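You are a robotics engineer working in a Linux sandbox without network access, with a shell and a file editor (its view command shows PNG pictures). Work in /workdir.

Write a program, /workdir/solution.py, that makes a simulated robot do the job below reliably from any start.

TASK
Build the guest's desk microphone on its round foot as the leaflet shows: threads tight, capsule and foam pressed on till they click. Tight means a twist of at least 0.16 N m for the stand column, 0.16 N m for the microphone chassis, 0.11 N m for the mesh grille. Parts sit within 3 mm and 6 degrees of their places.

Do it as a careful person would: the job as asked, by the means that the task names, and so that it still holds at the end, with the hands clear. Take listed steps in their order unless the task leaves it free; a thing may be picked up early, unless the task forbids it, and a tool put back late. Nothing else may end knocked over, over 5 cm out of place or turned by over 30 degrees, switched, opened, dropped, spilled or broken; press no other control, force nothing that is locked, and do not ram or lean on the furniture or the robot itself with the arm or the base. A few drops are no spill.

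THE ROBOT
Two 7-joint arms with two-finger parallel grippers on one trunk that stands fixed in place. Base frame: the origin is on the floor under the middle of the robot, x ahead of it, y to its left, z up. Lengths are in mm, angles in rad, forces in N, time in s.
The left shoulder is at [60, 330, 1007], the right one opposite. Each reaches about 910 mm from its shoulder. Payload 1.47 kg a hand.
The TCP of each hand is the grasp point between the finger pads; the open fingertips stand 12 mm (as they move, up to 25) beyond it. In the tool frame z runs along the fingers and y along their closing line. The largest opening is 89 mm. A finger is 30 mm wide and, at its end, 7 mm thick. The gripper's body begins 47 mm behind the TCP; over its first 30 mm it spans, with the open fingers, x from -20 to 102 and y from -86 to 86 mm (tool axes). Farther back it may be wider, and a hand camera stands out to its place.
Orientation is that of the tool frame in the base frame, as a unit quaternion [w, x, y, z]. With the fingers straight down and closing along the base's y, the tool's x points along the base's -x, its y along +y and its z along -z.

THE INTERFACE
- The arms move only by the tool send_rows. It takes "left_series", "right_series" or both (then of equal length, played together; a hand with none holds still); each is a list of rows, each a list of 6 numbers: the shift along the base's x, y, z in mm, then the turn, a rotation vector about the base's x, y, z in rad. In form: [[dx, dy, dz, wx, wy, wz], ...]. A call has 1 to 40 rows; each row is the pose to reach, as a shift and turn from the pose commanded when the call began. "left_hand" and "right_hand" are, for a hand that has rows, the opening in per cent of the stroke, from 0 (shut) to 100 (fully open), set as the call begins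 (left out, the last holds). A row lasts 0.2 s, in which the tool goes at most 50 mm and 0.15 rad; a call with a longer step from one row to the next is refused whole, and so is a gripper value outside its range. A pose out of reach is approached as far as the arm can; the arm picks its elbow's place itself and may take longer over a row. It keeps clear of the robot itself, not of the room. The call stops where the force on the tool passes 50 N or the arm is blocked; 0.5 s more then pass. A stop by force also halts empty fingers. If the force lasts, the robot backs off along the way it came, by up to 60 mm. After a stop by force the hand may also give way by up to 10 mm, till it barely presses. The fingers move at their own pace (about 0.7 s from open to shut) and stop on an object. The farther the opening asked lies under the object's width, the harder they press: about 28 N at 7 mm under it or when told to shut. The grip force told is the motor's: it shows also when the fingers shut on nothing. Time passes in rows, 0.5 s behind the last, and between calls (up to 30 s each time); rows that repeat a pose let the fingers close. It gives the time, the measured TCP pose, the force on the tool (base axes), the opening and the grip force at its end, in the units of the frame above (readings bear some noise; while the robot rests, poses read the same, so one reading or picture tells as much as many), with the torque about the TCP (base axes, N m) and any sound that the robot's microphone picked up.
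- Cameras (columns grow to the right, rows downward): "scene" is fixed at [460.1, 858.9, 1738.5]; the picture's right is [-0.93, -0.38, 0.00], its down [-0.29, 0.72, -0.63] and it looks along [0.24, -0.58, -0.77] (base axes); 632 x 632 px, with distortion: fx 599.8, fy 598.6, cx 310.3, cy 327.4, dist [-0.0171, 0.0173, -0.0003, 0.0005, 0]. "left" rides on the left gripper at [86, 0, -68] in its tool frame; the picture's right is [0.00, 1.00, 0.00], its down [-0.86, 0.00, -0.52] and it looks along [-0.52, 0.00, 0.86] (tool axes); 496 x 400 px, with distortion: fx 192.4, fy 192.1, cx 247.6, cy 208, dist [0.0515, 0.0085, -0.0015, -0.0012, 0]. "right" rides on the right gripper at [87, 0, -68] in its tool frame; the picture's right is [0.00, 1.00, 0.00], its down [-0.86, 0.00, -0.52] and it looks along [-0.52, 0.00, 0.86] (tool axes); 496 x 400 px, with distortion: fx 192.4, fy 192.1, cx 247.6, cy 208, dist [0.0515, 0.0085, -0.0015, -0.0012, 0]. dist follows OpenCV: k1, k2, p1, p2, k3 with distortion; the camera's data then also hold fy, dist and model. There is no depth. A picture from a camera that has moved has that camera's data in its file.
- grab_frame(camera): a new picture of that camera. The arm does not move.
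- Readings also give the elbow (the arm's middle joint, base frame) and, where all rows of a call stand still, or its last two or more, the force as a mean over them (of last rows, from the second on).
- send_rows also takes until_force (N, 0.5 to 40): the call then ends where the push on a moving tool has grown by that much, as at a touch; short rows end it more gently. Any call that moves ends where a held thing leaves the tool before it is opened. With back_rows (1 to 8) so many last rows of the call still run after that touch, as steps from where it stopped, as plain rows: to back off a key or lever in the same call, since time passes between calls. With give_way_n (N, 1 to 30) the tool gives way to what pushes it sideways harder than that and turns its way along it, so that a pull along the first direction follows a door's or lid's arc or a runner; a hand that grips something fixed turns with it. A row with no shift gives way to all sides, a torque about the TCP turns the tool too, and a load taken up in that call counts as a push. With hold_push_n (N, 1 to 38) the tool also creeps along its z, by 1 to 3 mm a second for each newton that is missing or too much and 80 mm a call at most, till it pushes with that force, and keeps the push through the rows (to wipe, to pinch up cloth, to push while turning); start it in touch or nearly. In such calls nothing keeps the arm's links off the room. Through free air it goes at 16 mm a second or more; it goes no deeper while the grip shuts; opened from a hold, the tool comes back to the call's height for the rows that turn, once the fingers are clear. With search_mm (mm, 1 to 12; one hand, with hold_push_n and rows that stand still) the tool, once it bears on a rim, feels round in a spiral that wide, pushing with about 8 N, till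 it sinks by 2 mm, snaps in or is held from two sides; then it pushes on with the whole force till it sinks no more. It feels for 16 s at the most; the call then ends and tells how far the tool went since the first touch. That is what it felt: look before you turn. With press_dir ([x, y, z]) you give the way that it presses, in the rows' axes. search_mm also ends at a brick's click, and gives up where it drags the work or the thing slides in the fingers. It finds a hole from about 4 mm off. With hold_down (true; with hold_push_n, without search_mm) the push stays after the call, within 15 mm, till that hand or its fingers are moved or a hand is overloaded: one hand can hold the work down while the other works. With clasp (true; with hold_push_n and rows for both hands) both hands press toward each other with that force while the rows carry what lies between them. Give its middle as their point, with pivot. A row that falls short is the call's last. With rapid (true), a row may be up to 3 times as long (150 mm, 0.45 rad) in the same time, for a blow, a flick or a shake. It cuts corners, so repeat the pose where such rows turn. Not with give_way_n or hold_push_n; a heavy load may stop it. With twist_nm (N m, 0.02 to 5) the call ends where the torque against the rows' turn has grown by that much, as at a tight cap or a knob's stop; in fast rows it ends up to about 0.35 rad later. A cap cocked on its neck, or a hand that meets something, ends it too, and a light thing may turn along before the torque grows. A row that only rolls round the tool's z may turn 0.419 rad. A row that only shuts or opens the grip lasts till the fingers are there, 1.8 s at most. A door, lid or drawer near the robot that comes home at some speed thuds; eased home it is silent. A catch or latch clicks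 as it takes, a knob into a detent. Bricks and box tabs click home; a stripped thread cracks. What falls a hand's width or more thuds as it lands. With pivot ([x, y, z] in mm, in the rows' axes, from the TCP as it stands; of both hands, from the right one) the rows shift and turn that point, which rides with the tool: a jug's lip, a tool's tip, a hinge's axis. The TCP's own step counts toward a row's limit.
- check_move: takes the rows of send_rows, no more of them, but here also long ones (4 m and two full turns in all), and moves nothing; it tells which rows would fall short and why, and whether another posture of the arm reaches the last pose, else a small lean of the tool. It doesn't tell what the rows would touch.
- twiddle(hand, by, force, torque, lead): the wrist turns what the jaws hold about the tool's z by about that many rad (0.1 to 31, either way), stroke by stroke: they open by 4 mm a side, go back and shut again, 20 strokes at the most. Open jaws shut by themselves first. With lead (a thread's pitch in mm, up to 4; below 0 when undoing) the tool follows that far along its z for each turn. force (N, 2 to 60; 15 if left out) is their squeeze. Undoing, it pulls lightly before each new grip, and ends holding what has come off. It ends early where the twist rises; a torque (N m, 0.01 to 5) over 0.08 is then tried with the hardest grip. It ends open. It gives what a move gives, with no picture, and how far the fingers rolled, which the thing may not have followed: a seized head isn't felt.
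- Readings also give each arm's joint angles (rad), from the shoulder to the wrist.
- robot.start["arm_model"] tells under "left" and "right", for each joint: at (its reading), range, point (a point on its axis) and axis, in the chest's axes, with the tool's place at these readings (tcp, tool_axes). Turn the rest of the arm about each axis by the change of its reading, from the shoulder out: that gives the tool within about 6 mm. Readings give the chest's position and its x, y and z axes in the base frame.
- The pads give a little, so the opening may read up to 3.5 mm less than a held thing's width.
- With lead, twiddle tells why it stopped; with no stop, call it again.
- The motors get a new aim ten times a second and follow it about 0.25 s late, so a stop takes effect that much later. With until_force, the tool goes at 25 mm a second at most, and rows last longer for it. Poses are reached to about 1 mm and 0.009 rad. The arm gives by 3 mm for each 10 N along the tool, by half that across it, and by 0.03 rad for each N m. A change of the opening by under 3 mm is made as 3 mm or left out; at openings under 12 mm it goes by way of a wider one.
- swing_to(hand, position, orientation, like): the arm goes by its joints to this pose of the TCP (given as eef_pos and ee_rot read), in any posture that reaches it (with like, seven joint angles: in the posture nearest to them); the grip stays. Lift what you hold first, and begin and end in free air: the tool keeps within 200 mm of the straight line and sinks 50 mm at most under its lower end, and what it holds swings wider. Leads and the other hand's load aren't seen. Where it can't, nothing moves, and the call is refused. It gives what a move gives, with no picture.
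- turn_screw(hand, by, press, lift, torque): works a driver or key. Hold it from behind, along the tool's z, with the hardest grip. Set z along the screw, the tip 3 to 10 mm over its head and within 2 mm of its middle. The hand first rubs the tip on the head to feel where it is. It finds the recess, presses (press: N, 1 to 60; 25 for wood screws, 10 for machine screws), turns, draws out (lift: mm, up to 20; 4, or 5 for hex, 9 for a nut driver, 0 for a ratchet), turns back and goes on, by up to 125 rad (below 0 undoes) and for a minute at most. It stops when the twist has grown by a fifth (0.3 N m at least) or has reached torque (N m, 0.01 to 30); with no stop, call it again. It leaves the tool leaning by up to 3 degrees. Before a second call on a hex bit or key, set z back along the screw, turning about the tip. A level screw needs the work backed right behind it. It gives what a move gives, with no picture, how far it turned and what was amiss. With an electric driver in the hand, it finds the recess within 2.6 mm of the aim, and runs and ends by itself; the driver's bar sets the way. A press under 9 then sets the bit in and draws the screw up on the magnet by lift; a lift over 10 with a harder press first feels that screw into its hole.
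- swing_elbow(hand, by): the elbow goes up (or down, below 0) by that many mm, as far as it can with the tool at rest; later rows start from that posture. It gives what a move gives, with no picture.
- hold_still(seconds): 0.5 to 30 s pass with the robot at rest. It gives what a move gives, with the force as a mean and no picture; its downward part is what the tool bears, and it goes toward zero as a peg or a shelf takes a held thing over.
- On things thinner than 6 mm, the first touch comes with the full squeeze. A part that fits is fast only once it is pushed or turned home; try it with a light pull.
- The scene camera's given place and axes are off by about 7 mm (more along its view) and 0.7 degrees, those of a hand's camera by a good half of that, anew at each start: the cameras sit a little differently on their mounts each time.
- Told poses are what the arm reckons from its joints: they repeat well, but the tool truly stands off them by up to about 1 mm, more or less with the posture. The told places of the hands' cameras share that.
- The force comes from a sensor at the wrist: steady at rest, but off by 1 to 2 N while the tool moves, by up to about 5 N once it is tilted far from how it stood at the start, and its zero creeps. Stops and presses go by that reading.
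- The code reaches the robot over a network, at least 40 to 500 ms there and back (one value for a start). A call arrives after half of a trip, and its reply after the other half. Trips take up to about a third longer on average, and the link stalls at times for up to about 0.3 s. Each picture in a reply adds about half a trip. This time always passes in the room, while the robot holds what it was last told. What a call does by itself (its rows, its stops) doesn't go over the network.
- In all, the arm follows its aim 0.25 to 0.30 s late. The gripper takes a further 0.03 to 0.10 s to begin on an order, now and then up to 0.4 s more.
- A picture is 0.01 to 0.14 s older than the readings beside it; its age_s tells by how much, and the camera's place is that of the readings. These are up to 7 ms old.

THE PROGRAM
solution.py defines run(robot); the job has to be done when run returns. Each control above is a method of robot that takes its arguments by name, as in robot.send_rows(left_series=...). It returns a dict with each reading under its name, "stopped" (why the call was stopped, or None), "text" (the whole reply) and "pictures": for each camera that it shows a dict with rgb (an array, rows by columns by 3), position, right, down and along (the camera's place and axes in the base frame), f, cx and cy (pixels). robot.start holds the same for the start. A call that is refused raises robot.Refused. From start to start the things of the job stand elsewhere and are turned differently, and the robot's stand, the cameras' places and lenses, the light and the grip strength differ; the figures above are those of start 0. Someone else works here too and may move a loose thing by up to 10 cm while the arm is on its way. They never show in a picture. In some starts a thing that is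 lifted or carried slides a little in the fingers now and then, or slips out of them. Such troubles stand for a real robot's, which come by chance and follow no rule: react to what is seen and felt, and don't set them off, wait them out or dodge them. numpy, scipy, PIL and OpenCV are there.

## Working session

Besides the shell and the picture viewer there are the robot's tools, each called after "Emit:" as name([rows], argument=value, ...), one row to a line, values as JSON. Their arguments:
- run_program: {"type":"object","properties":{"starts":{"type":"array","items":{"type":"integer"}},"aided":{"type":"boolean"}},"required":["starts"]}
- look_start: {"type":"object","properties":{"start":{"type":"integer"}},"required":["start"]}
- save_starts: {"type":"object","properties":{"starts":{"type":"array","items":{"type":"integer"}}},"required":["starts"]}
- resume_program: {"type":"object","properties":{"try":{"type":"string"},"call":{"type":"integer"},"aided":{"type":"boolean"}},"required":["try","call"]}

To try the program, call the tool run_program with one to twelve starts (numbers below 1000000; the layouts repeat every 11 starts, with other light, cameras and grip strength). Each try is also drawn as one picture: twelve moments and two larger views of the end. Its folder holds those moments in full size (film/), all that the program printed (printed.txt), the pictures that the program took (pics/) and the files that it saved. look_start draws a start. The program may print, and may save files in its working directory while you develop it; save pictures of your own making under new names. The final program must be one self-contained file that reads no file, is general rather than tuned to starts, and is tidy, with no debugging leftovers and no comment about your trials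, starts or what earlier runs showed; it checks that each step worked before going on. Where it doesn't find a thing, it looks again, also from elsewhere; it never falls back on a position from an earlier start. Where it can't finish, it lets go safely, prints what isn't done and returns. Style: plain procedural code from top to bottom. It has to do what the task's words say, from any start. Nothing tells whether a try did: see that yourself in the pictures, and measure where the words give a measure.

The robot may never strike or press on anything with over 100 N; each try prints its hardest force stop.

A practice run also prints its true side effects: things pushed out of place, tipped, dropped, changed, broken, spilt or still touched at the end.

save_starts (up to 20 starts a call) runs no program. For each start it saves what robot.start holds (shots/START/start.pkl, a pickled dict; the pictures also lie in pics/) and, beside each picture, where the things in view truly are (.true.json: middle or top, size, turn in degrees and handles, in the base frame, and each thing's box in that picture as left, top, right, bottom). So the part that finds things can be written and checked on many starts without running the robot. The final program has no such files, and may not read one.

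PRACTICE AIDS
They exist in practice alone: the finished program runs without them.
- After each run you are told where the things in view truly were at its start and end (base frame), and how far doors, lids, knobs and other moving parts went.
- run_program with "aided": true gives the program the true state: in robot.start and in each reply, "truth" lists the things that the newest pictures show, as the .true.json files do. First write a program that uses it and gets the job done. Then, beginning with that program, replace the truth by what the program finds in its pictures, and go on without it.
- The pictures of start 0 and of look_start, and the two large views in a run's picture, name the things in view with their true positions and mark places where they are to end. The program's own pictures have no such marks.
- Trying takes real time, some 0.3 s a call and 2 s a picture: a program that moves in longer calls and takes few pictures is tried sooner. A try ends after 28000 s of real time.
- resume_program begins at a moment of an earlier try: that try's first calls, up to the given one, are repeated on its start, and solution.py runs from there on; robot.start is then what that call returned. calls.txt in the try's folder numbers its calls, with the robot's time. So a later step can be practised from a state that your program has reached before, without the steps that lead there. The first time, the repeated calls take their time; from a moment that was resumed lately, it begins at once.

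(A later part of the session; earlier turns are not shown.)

```bash
cd /workdir && sed -n 1,420p solution.py
```

```text
"""Builds the guest's desk microphone on its round foot.

Lengths are in mm and angles in rad. A hand's pose is (x, y, z, yaw, pitch). A thing's place is
(axes, origin), with the origin in the middle of its underside.
"""
import re

import cv2
import numpy as np
from scipy.spatial.transform import Rotation

SIDE = {'left': 1, 'right': -1}
SHOULDER = {hand: np.array([60., 330. * side, 1007.]) for hand, side in SIDE.items()}
DESK, TRAY, FOOT_TOP = 750., 754., 770.
UP = np.array([0., 0., 1.])

# The parts in the leaflet's order. 'grip' is the TCP's height over the part's underside, 'held' and 'clear' are
# the openings on the part and off it. The underside meets the work at 'mouth', is known to have gone in below
# 'entered', comes to rest at 'touch' and ends at 'seat'.
COLUMNS = 'hand radius height grip held clear mouth entered touch seat'.split()
PART = {name: dict(zip(COLUMNS, row)) for name, row in dict(
    ring=('left', 21, 10, 25, 40, 62, 795, 783, 770, 770),
    column=('left', 12, 82, 58, 24, 50, 795, 789, 784, 780),
    cube=('left', 37, 36, 44, 52, 76, 862, 792, 780, 780),
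    mount=('left', 50, 42, 49, 36, 14, 862, 852, 842, 842),
    chassis=('right', 24, 88, 76, 39, 62, 862, 857.5, 853, 850),
    board=('right', 17, 54, 64, 2.3, 50, 938, 926, 905, 876),
    sleeve=('right', 24, 64, 61, 48, 70, 938, 873, 870, 870),
    capsule=('right', 18, 30, 42, 31.5, 56, 941, 935.5, 933, 932),
    grille=('right', 24, 50, 38, 47.5, 70, 962, 940.5, 937, 934),
    foam=('right', 30, 54, 41, 54, 82, 984, 975, 940, 940),
    screen=('left', 38, 228, 215, 9, 17, 792, 778, 770, 770)).items()}

state = {}


class Trouble(Exception):
    """A step did not go as it should."""


# Shapes

def turned(vector):
    return cv2.Rodrigues(np.asarray(vector, float))[0]


def wrap(angle, period=2 * np.pi):
    return (angle + period / 2) % period - period / 2


def drum(radius, bottom, top, bore=0., top_radius=None, at=(0, 0, 0), turn=(0, 0, 0)):
    return dict(radii=(radius, top_radius or radius), bore=bore, low=np.array([-1e3, -1e3, bottom]),
                high=np.array([1e3, 1e3, top]), at=np.array(at, float), turn=turned(turn))


def block(low, high, yaw=0.):
    return dict(low=np.minimum(low, high) * 1., high=np.maximum(low, high) * 1., at=np.zeros(3), turn=turned((0, 0, yaw)))


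QUARTERS = np.arange(4) * np.pi / 2
CORDS = [block((21, 19 * side, 35.5), (41, 22 * side, 38.5), a + .448 * side) for a in QUARTERS for side in (1, -1)]
SHAPE = dict(
    tray=[block((-160, -110, 0), (160, 110, 8))],
    foot=[drum(78, 0, 16), drum(78, 16, 20, top_radius=73.2), drum(4.3, 20, 44.5), block((53, -10.4, 20), (67.2, 10.4, 39.5))],
    ring=[drum(20.8, 0, 10, bore=5.3)],
    column=[drum(11.4, 0, 62.7), drum(4, 62.7, 81.7)],
    cube=[block((-26, -26, 0), (26, 26, 36)), drum(12.8, 0, 36)],
    mount=[drum(50, 30, 42, bore=46.3), drum(28.5, 33.5, 41, bore=26), drum(13.4, 0, 9), *CORDS,
           *[block((13.4, -3.8, 0), (50, 3.8, 3), a) for a in QUARTERS + np.pi / 4],
           *[block((47, -3.8, 3), (50, 3.8, 30), a) for a in QUARTERS + np.pi / 4]],
    chassis=[drum(24, 0, 20), drum(20.7, 20, 26), *[block((13.6, -5.5, 26), (19.3, 5.5, 85), a) for a in (0, np.pi)]],
    board=[block((-15.5, -1, 0), (15.5, 1, 54))],
    sleeve=[drum(24, 0, 63.5, bore=21)],
    capsule=[drum(18.2, 6, 14.3), drum(15.8, 14.3, 29)],
    grille=[drum(23.7, 0, 7), drum(23.3, 7, 45.3), drum(23.3, 45.3, 49.5, top_radius=21)],
    foam=[drum(29.2, 0, 46.5)],
    screen=[block((-3, -5, 0), (3, 5, 22)), drum(6.7, 22, 50), drum(3, 50, 152),
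            drum(38, -4.5, 4.5, at=(0, 0, 190), turn=(0, np.pi / 2, 0))])
SHAPE['socket'] = SHAPE['foot'][3:]


def standing(x, y, yaw=0., level=TRAY):
    return turned((0, 0, yaw)), np.array([x, y, level], float)


def shifted(place, shift=(0, 0, 0), turn=(0, 0, 0)):
    """A place moved and turned in its own axes."""
    return place[0] @ turned(turn), place[1] + place[0] @ shift


def heading(place):
    return np.arctan2(place[0][1, 0], place[0][0, 0])


def seat(name):
    """Where a part belongs."""
    return shifted(state['foot'], (60 * (name == 'screen'), 0, PART[name]['seat'] - DESK), state['spin'].get(name, 0) * UP)


def things(*skipped):
    """The shapes and places of what is known to stand on the desk."""
    places = {'foot': state['foot'], **state['loose'], **{name: seat(name) for name in state['built']}}
    return [(SHAPE[name], place) for name, place in places.items() if place and name not in skipped]


def distance(solids, place, points):
    """How far each of the points is from a thing."""
    squares = []
    for solid in solids:
        local = ((points - place[1]) @ place[0] - solid['at']) @ solid['turn']
        beyond = np.maximum(solid['low'] - local, local - solid['high'])
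        if 'radii' in solid:
            beyond[..., 0] = np.hypot(local[..., 0], local[..., 1]) - max(solid['radii'])
        squares.append((beyond.clip(0) ** 2).sum(-1))
    return np.sqrt(np.min(squares, 0))


# Moving

def tool_axes(yaw, pitch=0.):
    """Fingers down, the camera toward yaw, the fingers swung toward the camera's side by pitch."""
    c, s, cp, sp = np.cos(yaw), np.sin(yaw), np.cos(pitch), np.sin(pitch)
    return np.array([[c * cp, s, c * sp], [s * cp, -c, s * sp], [sp, 0, -cp]])


def tcp(hand):
    return np.array(state['reply'][hand + '_eef_pos'], float)


def axes(hand):
    return Rotation.from_quat(np.roll(state['reply'][hand + '_ee_rot'], -1)).as_matrix()


def width(hand):
    return state['reply'][hand + '_grip_width']


def squeeze(hand):
    return state['reply'][hand + '_grasp_force']


def push(hand):
    return state['reply'][hand + '_ft_force'][2]


def twist(hand):
    return state['reply'][hand + '_torque'][2]


def fingertip(opening):
    """How far the fingertips stand beyond the TCP."""
    return np.interp(opening, [0, 30, 48, 59, 75, 89], [24.5, 24, 22.8, 21, 17, 12])


def outward(hand, spot):
    return np.arctan2(spot[1] - SHOULDER[hand][1], spot[0] - SHOULDER[hand][0])


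def pose(hand):
    spot, turn = tcp(hand), axes(hand)
    ahead = outward(hand, spot)
    yaw = ahead + wrap(np.arctan2(turn[0, 1], -turn[1, 1]) - ahead)
    return np.r_[spot, yaw, np.arctan2(turn[2, 0], -turn[2, 2])]


def moved(goal, shift):
    return np.r_[goal[:3] + shift, goal[3:]]


def reachable(hand, goal, stretch=637., swivel=2.65):
    along = tool_axes(*goal[3:])[:, 2]
    wrist = np.asarray(goal[:3]) - 247 * along - SHOULDER[hand]
    axial = wrist @ along
    return (np.hypot(axial, np.linalg.norm(wrist - axial * along) - 76) < stretch
            and abs(goal[3] - outward(hand, goal)) < swivel)


def least_pitch(hand, spot, yaw, pitches=(0, .15, .3, .45, .6)):
    return next((pitch for pitch in pitches if reachable(hand, [*spot, yaw, pitch])), pitches[-1])


def send(hand, rows, opening=None, **options):
    """Sends rows; a stop that was not asked for is a trouble."""
    asked = bool(options)
    if opening is not None:
        options[hand + '_hand'] = float(np.clip(opening / .89, 0, 100))
    options[hand + '_series'] = np.asarray(rows, float).tolist()
    reply = state['reply'] = state['robot'].send_rows(**options)
    for sound in re.findall('snap|click|pop', ' '.join(re.findall('heard:.*', reply['text']))):
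        state['clicked'] = sound != 'pop'
    slipped = 'left the tool' in (reply['stopped'] or '')
    if state['held'] and not still_held(slipped):
        let_go(state['held']['hand'], state['held']['name'])
        raise Trouble('it slipped out of the fingers')
    if reply['stopped'] and not asked and not slipped:
        raise Trouble(reply['stopped'])
    if 'out of reach' in reply['text']:
        raise Trouble('the arm fell short of its goal')
    return reply


def between(start, goals, step, turn):
    poses = []
    for goal in np.atleast_2d(np.asarray(goals, float)):
        change = goal - start
        count = int(np.ceil(max(1e-3, np.linalg.norm(change[:3]) / step, np.linalg.norm(change[3:]) / turn)))
        poses += [start + change * (k + 1) / count for k in range(count)]
        start = goal
    return poses


def move(hand, goals, opening=None, step=40., **options):
    """Goes through the poses in straight lines, and tells whether it was stopped."""
    poses = between(pose(hand), goals, step, .135)
    for _ in range(12):
        rows = [np.zeros(6)]
        for goal in between(pose(hand), poses[:38], 48, .14)[:40]:
            turn = Rotation.from_matrix(tool_axes(*goal[3:]) @ axes(hand).T).as_rotvec()
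            if np.linalg.norm(turn - rows[-1][3:]) > np.pi:
                turn *= 1 - 2 * np.pi / np.linalg.norm(turn)
            rows.append(np.r_[goal[:3] - tcp(hand), turn])
        stopped = send(hand, rows[1:], opening, **options)['stopped']
        if stopped and 'left the tool' not in stopped:
            return True
        reached = np.linalg.norm((poses[:38] - pose(hand)) * [1, 1, 1, 100, 100], axis=1).argmin()
        poses = poses[reached if stopped else 38:]
        if not poses:
            return False
    raise Trouble('the move is stopped again and again')


def nudge(hand, shift, step=15., **options):
    """Shifts the commanded pose, and tells whether it was stopped."""
    count = min(40, int(np.linalg.norm(shift) // step) + 1)
    return bool(send(hand, np.outer(np.arange(1, count + 1) / count, np.r_[shift, 0, 0, 0]), **options)['stopped'])


def grip(hand, opening):
    send(hand, [np.zeros(6)], opening)


def load(hand):
    """What the resting hand bears."""
    send(hand, np.zeros((4, 6)))
    return -push(hand)


def roll(hand, angle, sink=0., step=.39, **options):
    """Turns the upright hand about its own axis, anticlockwise seen from above, and tells whether it was stopped."""
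    count = int(abs(angle) // step) + 1
    return bool(send(hand, np.outer(np.arange(1, count + 1) / count, [0, 0, -sink, 0, 0, angle]), **options)['stopped'])


def hand_spheres(opening):
    """The hand as spheres in its own axes: x, y, z, radius."""
    spheres = [(60, 0, -85, 18), (95, 0, -82, 19), (-42, 0, -100, 20), (0, 0, -190, 42), (0, 0, -240, 45)]
    for side in (1, -1):
        spheres += [(x, side * (opening / 2 + 5), z, 7) for x in (-9, 9) for z in (17, 2, -13)]
        spheres += [(0, side * (opening / 2 + 18), -30, 15), (0, side * (38 + .42 * opening), -58, 16),
                    (0, side * 20, -68, 24), (0, side * 24, -100, 30), (0, side * 16, -145, 38)]
    return np.array(spheres, float)


def gaps(poses, spheres, *skipped):
    """The least gap, over these poses, to all that stands behind the trays and to each known thing."""
    centres = np.array([p[:3] + spheres[:, :3] @ tool_axes(*p[3:]).T for p in poses])
    behind = np.hypot((state['far'] - centres[..., 0]).clip(0), (centres[..., 2] - 930).clip(0))
    distances = [behind] + [distance(solids, place, centres) for solids, place in things(*skipped)]
    return (np.array(distances) - spheres[:, 3]).min((1, 2))


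def clearance(poses, spheres, *skipped):
    return gaps(poses, spheres, *skipped).min()


def route(hand, goal, spheres):
    """The shortest of some simple ways to a pose that keeps clear of the things; else the clearest."""
    start, ways = pose(hand), []
    for level in [start[2], start[2] + 30, *np.arange(goal[2], 1080, 30)]:
        first, last = np.r_[start[:2], level, start[3:]], np.r_[goal[:2], level, goal[3:]]
        ways += [[last], [first, last]]
        for lane in min(start[0], goal[0]) - np.array([0, 50, 100, 160]):
            ways.append([first, np.r_[lane, first[1:]], np.r_[lane, last[1:]], last])
            ways.append([np.r_[lane, first[1:]], np.r_[lane, last[1:]], last])
    ways = [[b for a, b in zip([start] + way, way + [goal]) if np.abs(a - b).max() > .01] or [goal] for way in ways]
    ways = [way for way in ways if all(reachable(hand, p, 645, 2.9) for p in way[:-1])] + [[goal]]
    ways.sort(key=lambda way: len(between(start, way, 10, .035)))
    wanted, spare = np.minimum(22., gaps([start, goal], spheres) - 1), []
    for way in ways:
        spare.append((gaps(between(start, way, 15, .14), spheres) - wanted).min())
        if spare[-1] >= 0:
            break
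    return ways[np.argmax(spare)]


def unfold(hand):
    """Raises the hand and brings the arm into its working posture."""
    x, y, z, yaw, pitch = pose(hand)
    move(hand, [min(x, 430), y, max(z, 1060), yaw, pitch])
    turn = np.roll(Rotation.from_matrix(tool_axes(0, .35)).as_quat(), 1)
    state['reply'] = state['robot'].swing_to(hand=hand, position=[500., 370. * SIDE[hand], 1060.],
                                             orientation=turn.tolist(), like=[0, -.4, 0, 2., 0, 1.9, 0])


def travel(hand, goal, opening=None):
    """Goes to a pose, round the things in the way. A level hand comes upright by its joints, lest the wrist flip."""
    if pose(hand)[4] > 1 > goal[4]:
        unfold(hand)
    spheres = hand_spheres(max(opening or 0, width(hand)))
    if state['held'] and state['held']['hand'] == hand:
        part, (turn, origin) = PART[state['held']['name']], state['held']['place']
        rim = [(part['radius'] * np.cos(a), part['radius'] * np.sin(a), z)
               for a in np.arange(12) * np.pi / 6 for z in (0, part['height'])]
        spheres = np.r_[spheres, np.c_[rim @ turn.T + origin, np.full(24, 2)]]
    move(hand, route(hand, np.asarray(goal, float), spheres), opening, 25 if state['held'] else 40)


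def withdraw(hand):
    travel(hand, [430, 330 * SIDE[hand], 1000, 0, .2])


# Seeing

def picture(hand):
    view = dict(state['robot'].grab_frame(camera=hand)['pictures'][hand])
    view.update(hand=hand, tcp=tcp(hand), axes=axes(hand), width=width(hand))
    return prepare(view)


def prepare(view):
    """Adds to a picture its edges, and the fingers that hide a part of it."""
    view['smooth'] = cv2.GaussianBlur(np.float32(view['rgb']), (0, 0), .8)
    slope = np.stack([cv2.Scharr(view['smooth'], -1, *d, scale=1 / 32) for d in ((1, 0), (0, 1))], -1)
    size = np.linalg.norm(slope, axis=-1)
    slope = np.take_along_axis(slope, size.argmax(-1)[..., None, None], 2)[:, :, 0]
    view['slope'] = slope / (size.max(-1)[..., None] + 3)
    half, tip = view['width'] / 2, fingertip(view['width'])
    view['fingers'] = [block((-24, -54, -100), (24, 54, -45))]
    for side in (1, -1):
        view['fingers'] += [block((-16, side * (half - 1), -47), (16, side * (half + 15), tip + 1)),
                            block((-20, side * (half + 5), -80), (20, side * (half + 50), -12))]
    return view


def camera(view):
    """The camera's axes (as rows) and place, with the measured error of its mount taken out."""
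    error = state['mount'][view['hand']]
    told = np.array([view['right'], view['down'], view['along']], float)
    return turned(error[3:]) @ told, view['position'] + error[:3] @ told


def project(view, points):
    turn, place = camera(view)
    x, y, depth = np.moveaxis((points - place) @ turn.T, -1, 0)
    x, y = np.where(depth > 5, [x, y] / np.maximum(depth, 5), 3).clip(-3, 3)
    k1, k2, p1, p2, k3 = view['dist']
    r = x * x + y * y
    gain = 1 + r * (k1 + r * (k2 + r * k3))
    gain = np.where(r < 4, gain, 3)
    u = x * gain + 2 * p1 * x * y + p2 * (r + 2 * x * x)
    v = y * gain + p1 * (r + 2 * y * y) + 2 * p2 * x * y
    return np.stack([u * view['f'] + view['cx'], v * view['fy'] + view['cy']], -1)


def sample(image, pixels):
    flat = np.float32(pixels).reshape(-1, 2)
    grid = np.resize(flat, (len(flat) // 1000 + 1, 1000, 2))
    values = cv2.remap(image, grid, None, cv2.INTER_LINEAR).reshape(-1, *image.shape[2:])
    return values[:len(flat)].reshape(pixels.shape[:-1] + image.shape[2:])


def hidden(solids, points, eye):
    """Which points the solids hide from the eye."""
    blocked = np.zeros(len(points), bool)
    for solid in solids:
        start = (points - solid['at']) @ solid['turn']
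        ray = (eye - points) @ solid['turn'] + 1e-9
        cuts = np.sort([(solid['low'] + .3 - start) / ray, (solid['high'] - .3 - start) / ray], 0)
        enter, leave = cuts[0].max(1).clip(0), cuts[1].min(1).clip(None, 1)
        hit = enter < leave
        if 'radii' in solid:
            nearest = -(start * ray)[:, :2].sum(1) / (ray[:, :2] ** 2).sum(1)
            radii = [np.linalg.norm((start + ray * t[:, None])[:, :2], axis=1)
                     for t in (nearest.clip(enter, leave), enter, leave)]
            hit &= (radii[0] < min(solid['radii']) - .3) & (np.maximum(radii[1], radii[2]) > solid['bore'] + .3)
        blocked |= hit
    return blocked


def outline(solids, eye, spacing=2.):
    """Points on the edges and contours that the eye sees, with their directions."""
    points, ways, circles = [], [], set()
    for solid in solids:
        low, high, lines, curves = solid['low'], solid['high'], [], []
        if 'radii' in solid:
            (below, above), bore = solid['radii'], solid['bore']
            for radius, level in (below, low[2]), (above, high[2]), (bore, low[2]), (bore, high[2]):
                if (radius, level + solid['at'][2]) in circles:
                    continue
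                circles.add((radius, level + solid['at'][2]))
                angle = np.linspace(0, 2 * np.pi, int(2 * np.pi * radius / spacing), endpoint=False)
                c, s, zero = np.cos(angle), np.sin(angle), 0 * angle
                curves.append((np.c_[radius * c, radius * s, zero + level], np.c_[-s, c, zero]))
            x, y, z = (eye - solid['at']) @ solid['turn']
            cosine = (below + (above - below) * (z - low[2]) / (high[2] - low[2])) / (np.hypot(x, y) + 1e-9)
            for angle in np.arctan2(y, x) + np.arccos(cosine) * np.array([1, -1]) if abs(cosine) < 1 else ():
                out = np.array([np.cos(angle), np.sin(angle)])
                lines.append((np.r_[below * out, low[2]], np.r_[above * out, high[2]]))
        else:
            corners = [np.where([k & 1, k & 2, k & 4], high, low) for k in range(8)]
            lines = [(corners[k], corners[k | bit]) for k in range(8) for bit in (1, 2, 4) if not k & bit]
        for a, b in lines:
            length = np.linalg.norm(b - a)
            steps = np.arange(spacing / 2, length, spacing)[:, None]
            curves.append((a + (b - a) * steps / length, (b - a) / length + 0 * steps))
        points += [p @ solid['turn'].T + solid['at'] for p, _ in curves]
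        ways += [w @ solid['turn'].T for _, w in curves]
    points, ways = np.vstack(points), np.vstack(ways)
    seen = ~hidden(solids, points, eye)
    return points[seen], ways[seen]
```

```bash
cd /workdir && sed -n 420,900p solution.py
```

```text
    return points[seen], ways[seen]


def in_sight(view, points, others=()):
    eye, pixels = camera(view)[1], project(view, points)
    seen = ((pixels > 4) & (pixels < np.array(view['rgb'].shape[1::-1]) - 5)).all(-1)
    for solids, (turn, origin) in [(view['fingers'], (view['axes'], view['tcp'])), *others]:
        seen &= ~hidden(solids, (points - origin) @ turn, (eye - origin) @ turn)
    return seen


def edges(view, solids, place, others=()):
    """The visible edge points of a thing in its own axes, and the normals of their pictures."""
    turn, origin = place
    eye = (camera(view)[1] - origin) @ turn
    points, ways = outline(solids, eye, np.linalg.norm(eye) / 100)
    seen = in_sight(view, points @ turn.T + origin, others)
    points, ways = points[seen], ways[seen]
    along = project(view, (points + ways * .5) @ turn.T + origin) - project(view, points @ turn.T + origin)
    return points, along[:, ::-1] * [1, -1] / (np.linalg.norm(along, axis=1, keepdims=True) + 1e-9)


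def support(view, solids, place, shifts, others=()):
    """For each shift of the thing, the sum of the picture's agreement with its edges; and the number of edge points."""
    points, normals = edges(view, solids, place, others)
    slope = sample(view['slope'], project(view, points @ place[0].T + place[1] + shifts[:, None]))
    match = np.abs((slope * normals).sum(-1)) - np.abs(slope[..., 0] * normals[:, 1] - slope[..., 1] * normals[:, 0])
    return match.sum(-1), len(points)


def nearest_edges(view, pixels, normals, reach):
    """The strongest edge on each normal, as an offset in pixels and a weight."""
    steps = np.arange(-reach - 1, reach + 1.1, .5)
    profile = sample(view['smooth'], pixels[:, None] + normals[:, None] * steps[:, None])
    rise = np.linalg.norm(profile[:, 2:] - profile[:, :-2], axis=-1)
    rise = cv2.blur(rise, (3, 1))
    crests = (rise[:, 1:-1] >= rise[:, :-2]) & (rise[:, 1:-1] > rise[:, 2:])
    best = (rise[:, 1:-1] * crests * np.exp(-.5 * (steps[2:-2] / reach) ** 2)).argmax(1)
    a, b, c = (rise[np.arange(len(best)), best + k] for k in range(3))
    offset = steps[best + 2] + (.25 * (c - a) / (2 * b - a - c + 1e-6)).clip(-.5, .5)
    return offset, crests.any(1) * b ** 2 / (b ** 2 + 100)


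def normal_equations(view, solids, place, reach, others=()):
    """Least squares of one picture's edges for the thing's place and the camera's mount."""
    points, normals = edges(view, solids, place, others)
    if len(points) < 5:
        return np.zeros((12, 12)), np.zeros(12)
    pixels = project(view, points @ place[0].T + place[1])
    offset, weight = nearest_edges(view, pixels, normals, reach)
    slopes, mount = [], state['mount'][view['hand']]
    for change in np.diag([.1, .1, .1, .001, .001, .001] * 2):
        turn, origin = shifted(place, change[:3], change[3:6])
        state['mount'][view['hand']] = mount + change[6:]
        slopes.append(((project(view, points @ turn.T + origin) - pixels) * normals).sum(1) / change.sum())
    state['mount'][view['hand']] = mount
    slopes = np.array(slopes)
    weight = weight / (1 + (offset / (.35 * reach)) ** 2)
    return slopes * weight @ slopes.T, slopes * weight @ offset


def refine(views, solids, place, freedom, others=(), reaches=(3, 3, 2, 2, 1.5, 1.5)):
    """Fits a thing's edges to the pictures; freedom is how far it may shift and turn in its own axes."""
    stiffness, total = 1 / np.maximum(freedom, 1e-6) ** 2, np.zeros(6)
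    for reach in reaches:
        sums = [normal_equations(view, solids, place, reach, others) for view in views]
        change = np.linalg.solve(sum(s[0][:6, :6] for s in sums) + np.diag(stiffness),
                                 sum(s[1][:6] for s in sums) - stiffness * total)
        place, total = shifted(place, change[:3], change[3:]), total + change
    return place


def agreement(views, solids, place, others=(), shifts=np.zeros((1, 3))):
    """For each shift of the thing, how well its edges agree with the pictures, up to 1."""
    sums = [support(view, solids, place, shifts, others) for view in views]
    return sum(s[0] for s in sums) / (sum(s[1] for s in sums) + 10)


def level_grid(span_x, span_y, step):
    x, y = np.mgrid[-(span_x // step):span_x // step + 1, -(span_y // step):span_y // step + 1] * step
    return np.c_[x.ravel(), y.ravel(), np.zeros(x.size)]


def fit_mount(views, solids, place, others=()):
    """Finds how the camera sits on its hand, and the foot's place, from pictures of the foot at several poses."""
    hand = views[0]['hand']
    state['mount'][hand] = np.zeros(6)
    layers = [level_grid(27, 27, 1.5) + z * UP for z in np.arange(-27, 27.1, 1.5)]
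    layer = max(layers, key=lambda shifts: sum(agreement([view], solids, place, others, shifts).max() for view in views[::2]))
    seen = [layer[agreement([view], solids, place, others, layer).argmax()] for view in views]
    rows = [np.c_[np.eye(3)[:, :2], -camera(view)[0].T] for view in views]
    rough = np.linalg.lstsq(np.vstack(rows), np.hstack(seen), rcond=None)[0]
    place, total = (place[0], place[1] + np.r_[rough[:2], 0]), np.r_[np.zeros(6), rough[2:], np.zeros(3)]
    stiffness = 1 / np.array([50, 50, .1, 1e-6, 1e-6, .3, 3, 3, 3, .004, .004, .004]) ** 2
    for reach in (3, 3, 2, 2, 2, 1.5, 1.5, 1.5):
        state['mount'][hand] = total[6:]
        sums = [normal_equations(view, solids, place, reach, others) for view in views]
        change = np.linalg.solve(sum(s[0] for s in sums) + np.diag(stiffness), sum(s[1] for s in sums) - stiffness * total)
        place, total = shifted(place, change[:3], change[3:6]), total + change
    state['mount'][hand] = total[6:]
    return place


# Finding

def filling(solids, count=70):
    """Points spread evenly through the solids."""
    points = []
    for solid in solids:
        reach = max(solid.get('radii', [1e3]))
        low, high = np.maximum(solid['low'], [-reach, -reach, -1e3]), np.minimum(solid['high'], [reach, reach, 1e3])
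        inner = np.random.default_rng(0).uniform(low, high, (int(np.prod(high - low) ** .67) + 5, 3))
        if 'radii' in solid:
            radius = np.hypot(inner[:, 0], inner[:, 1])
            inner = inner[(radius < reach) & (radius >= solid['bore'])]
        points.append(inner @ solid['turn'].T + solid['at'])
    points = np.vstack(points)
    return points[np.linspace(0, len(points) - 1, count).astype(int)]


# The piece of each thing that has its look; hues as middle, spread and least saturation; the turn after which
# a part that is not round looks the same.
LOOK = dict(SHAPE, cube=[drum(26, 33, 36, bore=14)], mount=CORDS, capsule=SHAPE['capsule'][1:],
            screen=[drum(4, 24, 46), drum(1, 46, 100)], contacts=[block((-11, -1, 1.5), (11, 1, 6.5))])
FILLING = {name: filling(solids) for name, solids in LOOK.items()}
HUE = dict(ring=(20, 11, .5), cube=(172, 18, .25), board=(135, 28, .25), sleeve=(221, 14, .45), capsule=(48, 13, .3),
           foam=(0, 10, .55), contacts=(75, 35, .2))
PERIOD = dict(cube=np.pi / 2, mount=np.pi / 2, chassis=np.pi, board=np.pi, screen=np.pi)
# The board and the screen lean in the slots that hold them on their trays.
LEAN = dict(board=(.05, 0, 0), screen=(0, .03, 0))
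# Pixels this bright have lost their tint.
GLARE = 248


def likeness(view, name):
    """For each pixel, from 0 to 1, whether it has the look of that thing."""
    if name not in view:
        rgb = view['smooth'] / state['white'][view['hand']]
        grey = rgb.mean(-1) / np.percentile(rgb.mean(-1), 92)
        hue, saturation, _ = cv2.split(cv2.cvtColor(np.float32(rgb), cv2.COLOR_RGB2HSV))
        if name in HUE:
            middle, spread, least = HUE[name]
            like = (np.abs(wrap(hue - middle, 360)) < spread) & (saturation > least)
        elif name == 'tray':
            like = (grey > .7) & (saturation < .2)
        elif name == 'mount':
            like = cv2.morphologyEx(rgb @ [2, -1, -1] / (rgb.sum(-1) + 50), cv2.MORPH_TOPHAT, np.ones((11, 11))) * 12 - .3
        elif name == 'socket':
            like = ((.55 - grey) * 5) * (saturation < .35)
        elif name == 'screen':
            like = (cv2.morphologyEx(grey, cv2.MORPH_BLACKHAT, np.ones((17, 17))) * 5 - .2) * (saturation < .35) * (grey < .55)
        elif name == 'grille':
            pits = cv2.morphologyEx(grey, cv2.MORPH_BLACKHAT, np.ones((7, 7)))
            like = cv2.blur(np.float32((pits > .05) & (saturation < .2)), (7, 7)) * 3
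        else:
            soft = cv2.GaussianBlur(rgb, (0, 0), 1.2)
            warmth = 1.5 * (soft @ [1, 1, -2]) / (soft.sum(-1) + 50)
            like = ((warmth - .008) * 50) * (saturation < .22) * (grey > .3) * (view['smooth'].max(-1) < GLARE)
        view[name] = np.float32(like).clip(0, 1)
    return view[name]


def coverage(views, name, place, others=(), shifts=np.zeros((1, 3))):
    """For each shift of the thing, how much of it lies on pixels that have its look. The capsule's top may glare."""
    others = list(others) + [([drum(15.8, 28, 29)], place)] * (name == 'capsule')
    points, total, count = FILLING[name] @ place[0].T + place[1], np.zeros(len(shifts)), 3
    for view in views:
        seen = points[in_sight(view, points, others)]
        total, count = total + sample(likeness(view, name), project(view, seen + shifts[:, None])).sum(-1), count + len(seen)
    return total / count


def best_place(views, name, places, shifts, others=()):
    scores = np.array([agreement(views, SHAPE[name], place, others, shifts) + .6 * coverage(views, name, place, others, shifts)
                       for place in places])
    which, where = np.unravel_index(scores.argmax(), scores.shape)
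    return places[which][0], places[which][1] + shifts[where]


def fit_score(views, name, place, others=()):
    return agreement(views, SHAPE[name], place, others)[0] * coverage(views, name, place, others)[0]


def peaks(spots, heat, count):
    found, heat = [], heat.copy()
    least = max(.5 * heat.max(), .05)
    while len(found) < count and heat.max() > least:
        found.append(spots[heat.argmax()])
        heat[np.linalg.norm(spots - found[-1], axis=1) < 25] = -1
    return found


def find_tray(views, hand):
    """A tray is a light oblong with a darker desk all round it."""
    spots = level_grid(160, 200, 8) + [620, 300 * SIDE[hand], DESK + 4]
    border = np.array([(x, y, 0) for x in np.linspace(-1, 1, 9) for y in np.linspace(-1, 1, 7) if max(abs(x), abs(y)) == 1])
    best = (-np.inf, None)
    for yaw in np.radians(np.arange(-114, -65, 4)):
        inner, outer = ([sample(likeness(view, 'tray'), project(view, spots[:, None] + (border * size) @ turned((0, 0, yaw)).T))
                         for view in views] for size in ((150, 100, 0), (170, 120, 0)))
        heat = np.mean(inner, (0, 2)) - np.mean(outer, (0, 2))
        if heat.max() > best[0]:
            best = (heat.max(), standing(*spots[heat.argmax(), :2], yaw, DESK))
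    places = [shifted(best[1], z * UP, a * UP) for z in (-8, -4, 0, 4, 8) for a in (-.04, -.02, 0, .02, .04)]
    place = refine(views, SHAPE['tray'], best_place(views, 'tray', places, level_grid(10, 10, 2.5)), [5, 5, 5, 0, 0, .05])
    return place if best[0] > .25 else None


def floor_at(spot):
    for turn, origin in state['trays'].values():
        if (np.abs((spot - origin) @ turn)[:2] < (160, 110)).all():
            return TRAY
    return FOOT_TOP if state['foot'] and np.linalg.norm((state['foot'][1] - spot)[:2]) < 75 else DESK


def find_foot(views, middle, span):
    """The foot's place, looked for within span of the middle."""
    disc, shifts, place = SHAPE['foot'][:2], level_grid(span, span, 3), standing(*middle[:2], 0, DESK)
    shift = shifts[np.hstack([agreement(views, disc, place, (), some) for some in np.array_split(shifts, 10)]).argmax()]
    place = refine(views, disc, shifted(place, shift), [3, 3, 2, 0, 0, 0])
    places = [shifted(place, turn=a * UP) for a in np.radians(np.arange(0, 360, 2))]
    place = max(places, key=lambda p: agreement(views, SHAPE['foot'][3:], p)[0]
                + np.mean([sample(likeness(view, 'socket'), project(view, p[1] + p[0] @ [60, 0, 32])) for view in views]))
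    place = refine(views, SHAPE['foot'], place, [3, 3, 2, 0, 0, .1])
    return (place[0], np.r_[place[1][:2], DESK]) if agreement(views, SHAPE['foot'], place)[0] > .35 else None


def find_standing(views, name, spots):
    """How well a standing part fits near these spots, and its best place there."""
    others = things(name) + [([drum(2000, 0, 15)], standing(0, 0))] * (name == 'board')
    spots = np.c_[spots[:, :2], np.full(len(spots), TRAY)]
    for solids, place in things(name, 'foot'):
        spots = spots[np.min([distance(solids, place, spots + z * UP) for z in (5, 35)], 0) > 5]
    weights = [in_sight(view, spots + FILLING[name].mean(0), others) for view in views]
    heat = sum(weight * sample(likeness(view, name), project(view, spots[:, None] + FILLING[name][::2])).mean(-1)
               for view, weight in zip(views, weights)) / (np.sum(weights, 0) + .2)
    lean = np.array(LEAN.get(name, (0, 0, 0)))
    best = (0., None)
    for spot in peaks(spots, heat, 3):
        places = [shifted(standing(*spot[:2], yaw, floor_at(spot)), turn=side * lean)
                  for yaw in np.arange(0, PERIOD.get(name, .1), .131) for side in ((-1, 0, 1) if name in LEAN else [0])]
        place = best_place(views, name, places, level_grid(12, 12, 2), others)
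        place = best_place(views, name, [place], level_grid(5, 5, .7), others)
        place = refine(views, SHAPE[name], place, [2, 2, .3, *(lean[:2] + lean.max()) / 2, .1 * (name in PERIOD)], others)
        best = max(best, (fit_score(views, name, place, others), place), key=lambda found: found[0])
    return best


def lies(place):
    return place[0][2, 2] < .5


def find_fallen_board(views, spots, way=np.zeros(3)):
    """How well the board fits lying near these spots, flat or propped up at one end, and its best place there.

    Where its contacts do not show, its upper end is taken to point this way."""
    others, spots, best = things('board'), np.c_[spots[:, :2], np.full(len(spots), TRAY + 3)], (0., None)
    heat = np.max([sample(likeness(view, 'board'), project(view, spots[:, None] + level_grid(20, 20, 8))).mean(-1)
                   for view in views], 0)
    for spot in peaks(spots, heat, 3):
        middles = [shifted(standing(*spot[:2], yaw, floor_at(spot) + 1 + 27 * abs(slope)), turn=(np.pi / 2 + slope, 0, 0))
                   for yaw in np.arange(0, np.pi, .131) for slope in (-.26, 0, .26)]
        place = best_place(views, 'board', [shifted(middle, -27 * UP) for middle in middles], level_grid(20, 20, 2), others)
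        for _ in range(2):
            place = refine(views, SHAPE['board'], place, [3, 3, 3, .1, .1, .1], others)
        ends = place, shifted(place, 54 * UP, (0, np.pi, 0))
        place = max(ends, key=lambda end: coverage(views, 'contacts', end, others)[0] + .1 * end[0][:, 2] @ way)
        best = max(best, (fit_score(views, 'board', place, others), place), key=lambda found: found[0])
    return best


def find_part(views, name, spots, expected=None):
    """How well a part fits near these spots, and its best place there. The thin board may have fallen over."""
    if expected:
        return find_fallen_board(views, spots, expected[0][:, 2]) if lies(expected) else find_standing(views, name, spots)
    score, place = find_fallen_board(views, spots) if name == 'board' else (0, None)
    return max(find_standing(views, name, spots), (score - .15, place), key=lambda found: found[0])


# Getting ready

FINDING_ORDER = 'ring cube mount screen column foam sleeve capsule board grille chassis'.split()
# The least score at which a thing counts as seen.
SEEN = .1


def overview(hand, attempt):
    """Pictures of the hand's half of the desk from above, from other spots at each attempt."""
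    views = []
    for x, y, pitch in (500, 380, .55), (400, 250, .75), (590, 270, .5), (560, 80, .55):
        move(hand, [x - 25 * attempt, (y + 30 * attempt) * SIDE[hand], 1035, 0, pitch], 89)
        views.append(picture(hand))
    return views


def map_parts(hand, views):
    """Finds the hand's parts on and round its tray, and tells whether it found them all."""
    turn, origin = state['trays'][hand]
    names = [name for name in FINDING_ORDER if PART[name]['hand'] == hand and name not in state['built']]
    for name in names:
        best, state['loose'][name] = 0, None
        for spots, least in (level_grid(156, 106, 4), SEEN / 2), (level_grid(300, 220, 5), SEEN):
            score, place = find_part(views, name, spots @ turn.T + origin)
            if score > max(best, least):
                best, state['loose'][name] = 1.5 * score, place
            if score > 1.7 * SEEN:
                break
    return all(state['loose'][name] for name in names)


def survey(hand):
    """Finds the hand's tray, its parts and the foot."""
    for attempt in range(3):
        views = overview(hand, attempt)
        tray = find_tray(views, hand)
        if not tray:
            continue
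        floor = FILLING['tray'] @ tray[0].T + tray[1]
        whites = np.vstack([sample(view['smooth'], project(view, floor[in_sight(view, floor)])) for view in views])
        tints = [white / white.mean() for white in whites if 20 < white.max() < GLARE]
        state['white'][hand] = np.median(tints or [np.ones(3)], 0)
        state['mount'][hand][:3] += camera(views[0])[0] @ UP * (DESK - tray[1][2])
        state['trays'][hand] = (tray[0], np.r_[tray[1][:2], DESK])
        state['far'] = max(origin[0] for _, origin in state['trays'].values()) + 135
        state['foot'] = find_foot(views[2:], [660, 0], 180) or state['foot']
        if (map_parts(hand, views) or attempt == 2) and (state['foot'] or hand == 'left'):
            return views
    raise Trouble('the foot or the %s tray is not to be seen' % hand)


def work_spot():
    """The spot straight in front of the foot at which both hands reach over the whole microphone."""
    spot = state['foot'][1][:2].copy()
    while not all(reachable(hand, [*spot, z, outward(hand, spot), 0]) for hand, z in (('left', 950), ('right', 1035))):
        spot[0] -= 2
    return spot


def draw_foot_near(hand):
    """Slides the bare foot into reach by its stud."""
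    for _ in range(4):
        stud, yaw = state['foot'][1], outward(hand, state['foot'][1])
        if stud[0] - work_spot()[0] < 7:
            return
        pitch = least_pitch(hand, [*stud[:2], 840], yaw)
        hold = np.r_[stud + (36 + 12 * pitch) * UP - 12 * tool_axes(yaw, pitch)[:, 2], yaw, pitch]
        travel(hand, moved(hold, 45 * UP), 50)
        state['foot'] = find_foot([picture(hand)], stud, 110) or state['foot']
        shift = state['foot'][1] - stud
        if np.linalg.norm(shift) < 12:
            move(hand, [moved(hold, shift + 35 * UP), moved(hold, shift)], step=10, until_force=8)
            grip(hand, 0)
            start = tcp(hand)
            if width(hand) > 4:
                nudge(hand, [work_spot()[0] - state['foot'][1][0] - 4, 0, 0], 10)
            grip(hand, 50)
            state['foot'] = (state['foot'][0], state['foot'][1] + (tcp(hand) - start) * [1, 1, 0])
            state['drawn'] += start[0] - tcp(hand)[0]
            nudge(hand, 45 * UP)
    raise Trouble('the foot did not come into reach')


def calibrate(hand):
    """Measures how the camera sits on the hand by looking at the bare foot from all round."""
    for least in .6, .55, .45:
        spot = state['foot'][1]
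        above = np.r_[spot[:2], 960, outward(hand, spot), 0]
        travel(hand, above, 80)
        views = [picture(hand)]
        state['foot'] = find_foot(views, spot, 110) or state['foot']
        if np.linalg.norm(state['foot'][1] - spot) > 20:
            draw_foot_near(hand)
            continue
        for shift, turn in (-130, 0), (0, 2.1), (0, -4.2), (120, 0):
            if shift:
                nudge(hand, shift * UP, 40)
            else:
                roll(hand, turn)
            views.append(picture(hand))
        place = fit_mount(views, SHAPE['foot'], state['foot'], things('foot'))
        if agreement(views, SHAPE['foot'], place, things('foot'))[0] > least:
            state['foot'] = place
            return
    raise Trouble('the %s camera does not show the foot clearly' % hand)


# Picking up

# The mount is held by spreading the fingers inside it, and the foam must stay round.
LIGHTLY_HELD = 'mount', 'foam'
# The holding hand's camera sees these only edge-on.
FLAT = 'board', 'screen'


def held_place(hand):
    turn, origin = state['held']['place']
    return axes(hand) @ turn, tcp(hand) + axes(hand) @ origin


def edge_grip(hand, place):
    """The pose that takes the fallen board by its long edges, with the camera toward its upper end if the wrist allows."""
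    way = place[0][:, 2]
    ahead = outward(hand, place[1])
    yaw, pitch = ahead + wrap(np.arctan2(way[1], way[0]) - ahead), np.arcsin(way[2])
    if abs(yaw - ahead) > 2.5:
        yaw, pitch = ahead + wrap(yaw + np.pi - ahead), -pitch
    return np.r_[place[1] + 35 * way - 17 * tool_axes(yaw, pitch)[:, 2], yaw, pitch]


def plan_grip(hand, name):
    """The gripping pose that has most room and least tilt."""
    part, place, plans = PART[name], state['loose'][name], []
    if lies(place):
        if clearance([edge_grip(hand, place)], hand_spheres(42), name, 'foot') < -4:
            raise Trouble('there is no room for the hand where it lies')
        return edge_grip(hand, place)
    yaws, spheres = np.arange(-3.2, 3.3, .2), hand_spheres(max(part['clear'], part['held']))
    if name in PERIOD:
        yaws = heading(place) + np.pi / 2 * (name == 'chassis') + PERIOD[name] * np.arange(-4, 5)
    for yaw in yaws:
        for pitch in 0, .15, -.15, .3, -.3, .45:
            lean = tool_axes(yaw, pitch)[:, 2] + UP
            hold = np.r_[place[1] + place[0][:, 2] * (part['grip'] + 10 * abs(pitch)) - 12 * lean, yaw, pitch]
            top = moved(hold, 55 * UP)
            if reachable(hand, top):
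                room = min(25, clearance([hold] + between(hold, top, 14, 1), spheres, name))
                awkward = name in PERIOD and abs(yaw - outward(hand, state['foot'][1])) > 2.45
                plans.append((room - 3 * abs(yaw - pose(hand)[3]) - 60 * abs(pitch) - 8 * awkward, hold))
    if not plans:
        raise Trouble('it stands out of reach')
    return max(plans, key=lambda plan: plan[0])[1]


def aside(hand, above, opening):
    """A pose near this one that shows the same spot from another side: turned if there is room, else shifted."""
    turns = [above + [0, 0, 10, turn, 0] for turn in (1.3, -1.3)]
    shifts = [moved(above, 25 * UP + tool_axes(above[3]) @ [x, y, 0]) for x in (0, -30) for y in (40, -40)]
    return max(turns + shifts, key=lambda goal: min(22, clearance(between(above, goal, 15, .15), hand_spheres(opening)))
               + 100 * reachable(hand, goal) + 5 * (goal[3] != above[3]) - .5 * abs(goal[3] - pose(hand)[3]))


def approach(hand, name):
    """Looks at the part from two sides, until it is where it was thought to be; gives the gripping pose."""
    part = PART[name]
    rise = (part['height'] + 38 - part['grip']) * UP
    for _ in range(4):
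        expected, hold = state['loose'][name], plan_grip(hand, name)
        views = []
        for goal in aside(hand, moved(hold, rise), part['clear']), moved(hold, rise):
            travel(hand, goal, part['clear'])
            views.append(picture(hand))
            score, place = find_part(views, name, level_grid(120, 120, 3) + expected[1], expected)
            if score < SEEN:
                raise Trouble('it is no longer where it was seen')
            state['loose'][name] = place
            if np.linalg.norm(place[1] - expected[1]) > 12:
                break
        else:
            if lies(place):
                return edge_grip(hand, place)
            if name == 'board' or fit_score(views[1:], name, place, things(name)) > .6 * score:
                spin = wrap(heading(place) - heading(expected), PERIOD[name]) if name in PERIOD else 0
                return hold + np.r_[place[1] - expected[1] + (place[0] - expected[0])[:, 2] * part['grip'], spin, 0]
    raise Trouble('it does not stay in one place')


def settle(hand, spot, offset=(0, 0, 0), near=.9):
    """Brings a point of the tool over the spot, against the arm's stickiness."""
    for gain in 1, .5, .5:
        error = (spot - tcp(hand) - axes(hand) @ offset) * [1, 1, 0]
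        if np.linalg.norm(error) < near:
            break
        nudge(hand, error * gain * (1 - .3 / np.linalg.norm(error)))


def closed_on(hand, size):
    return max(size - 4.5, 1) < width(hand) < size + 5.5


def still_held(doubted):
    """Whether the part is still in the fingers. Of a lightly held one only a picture tells."""
```

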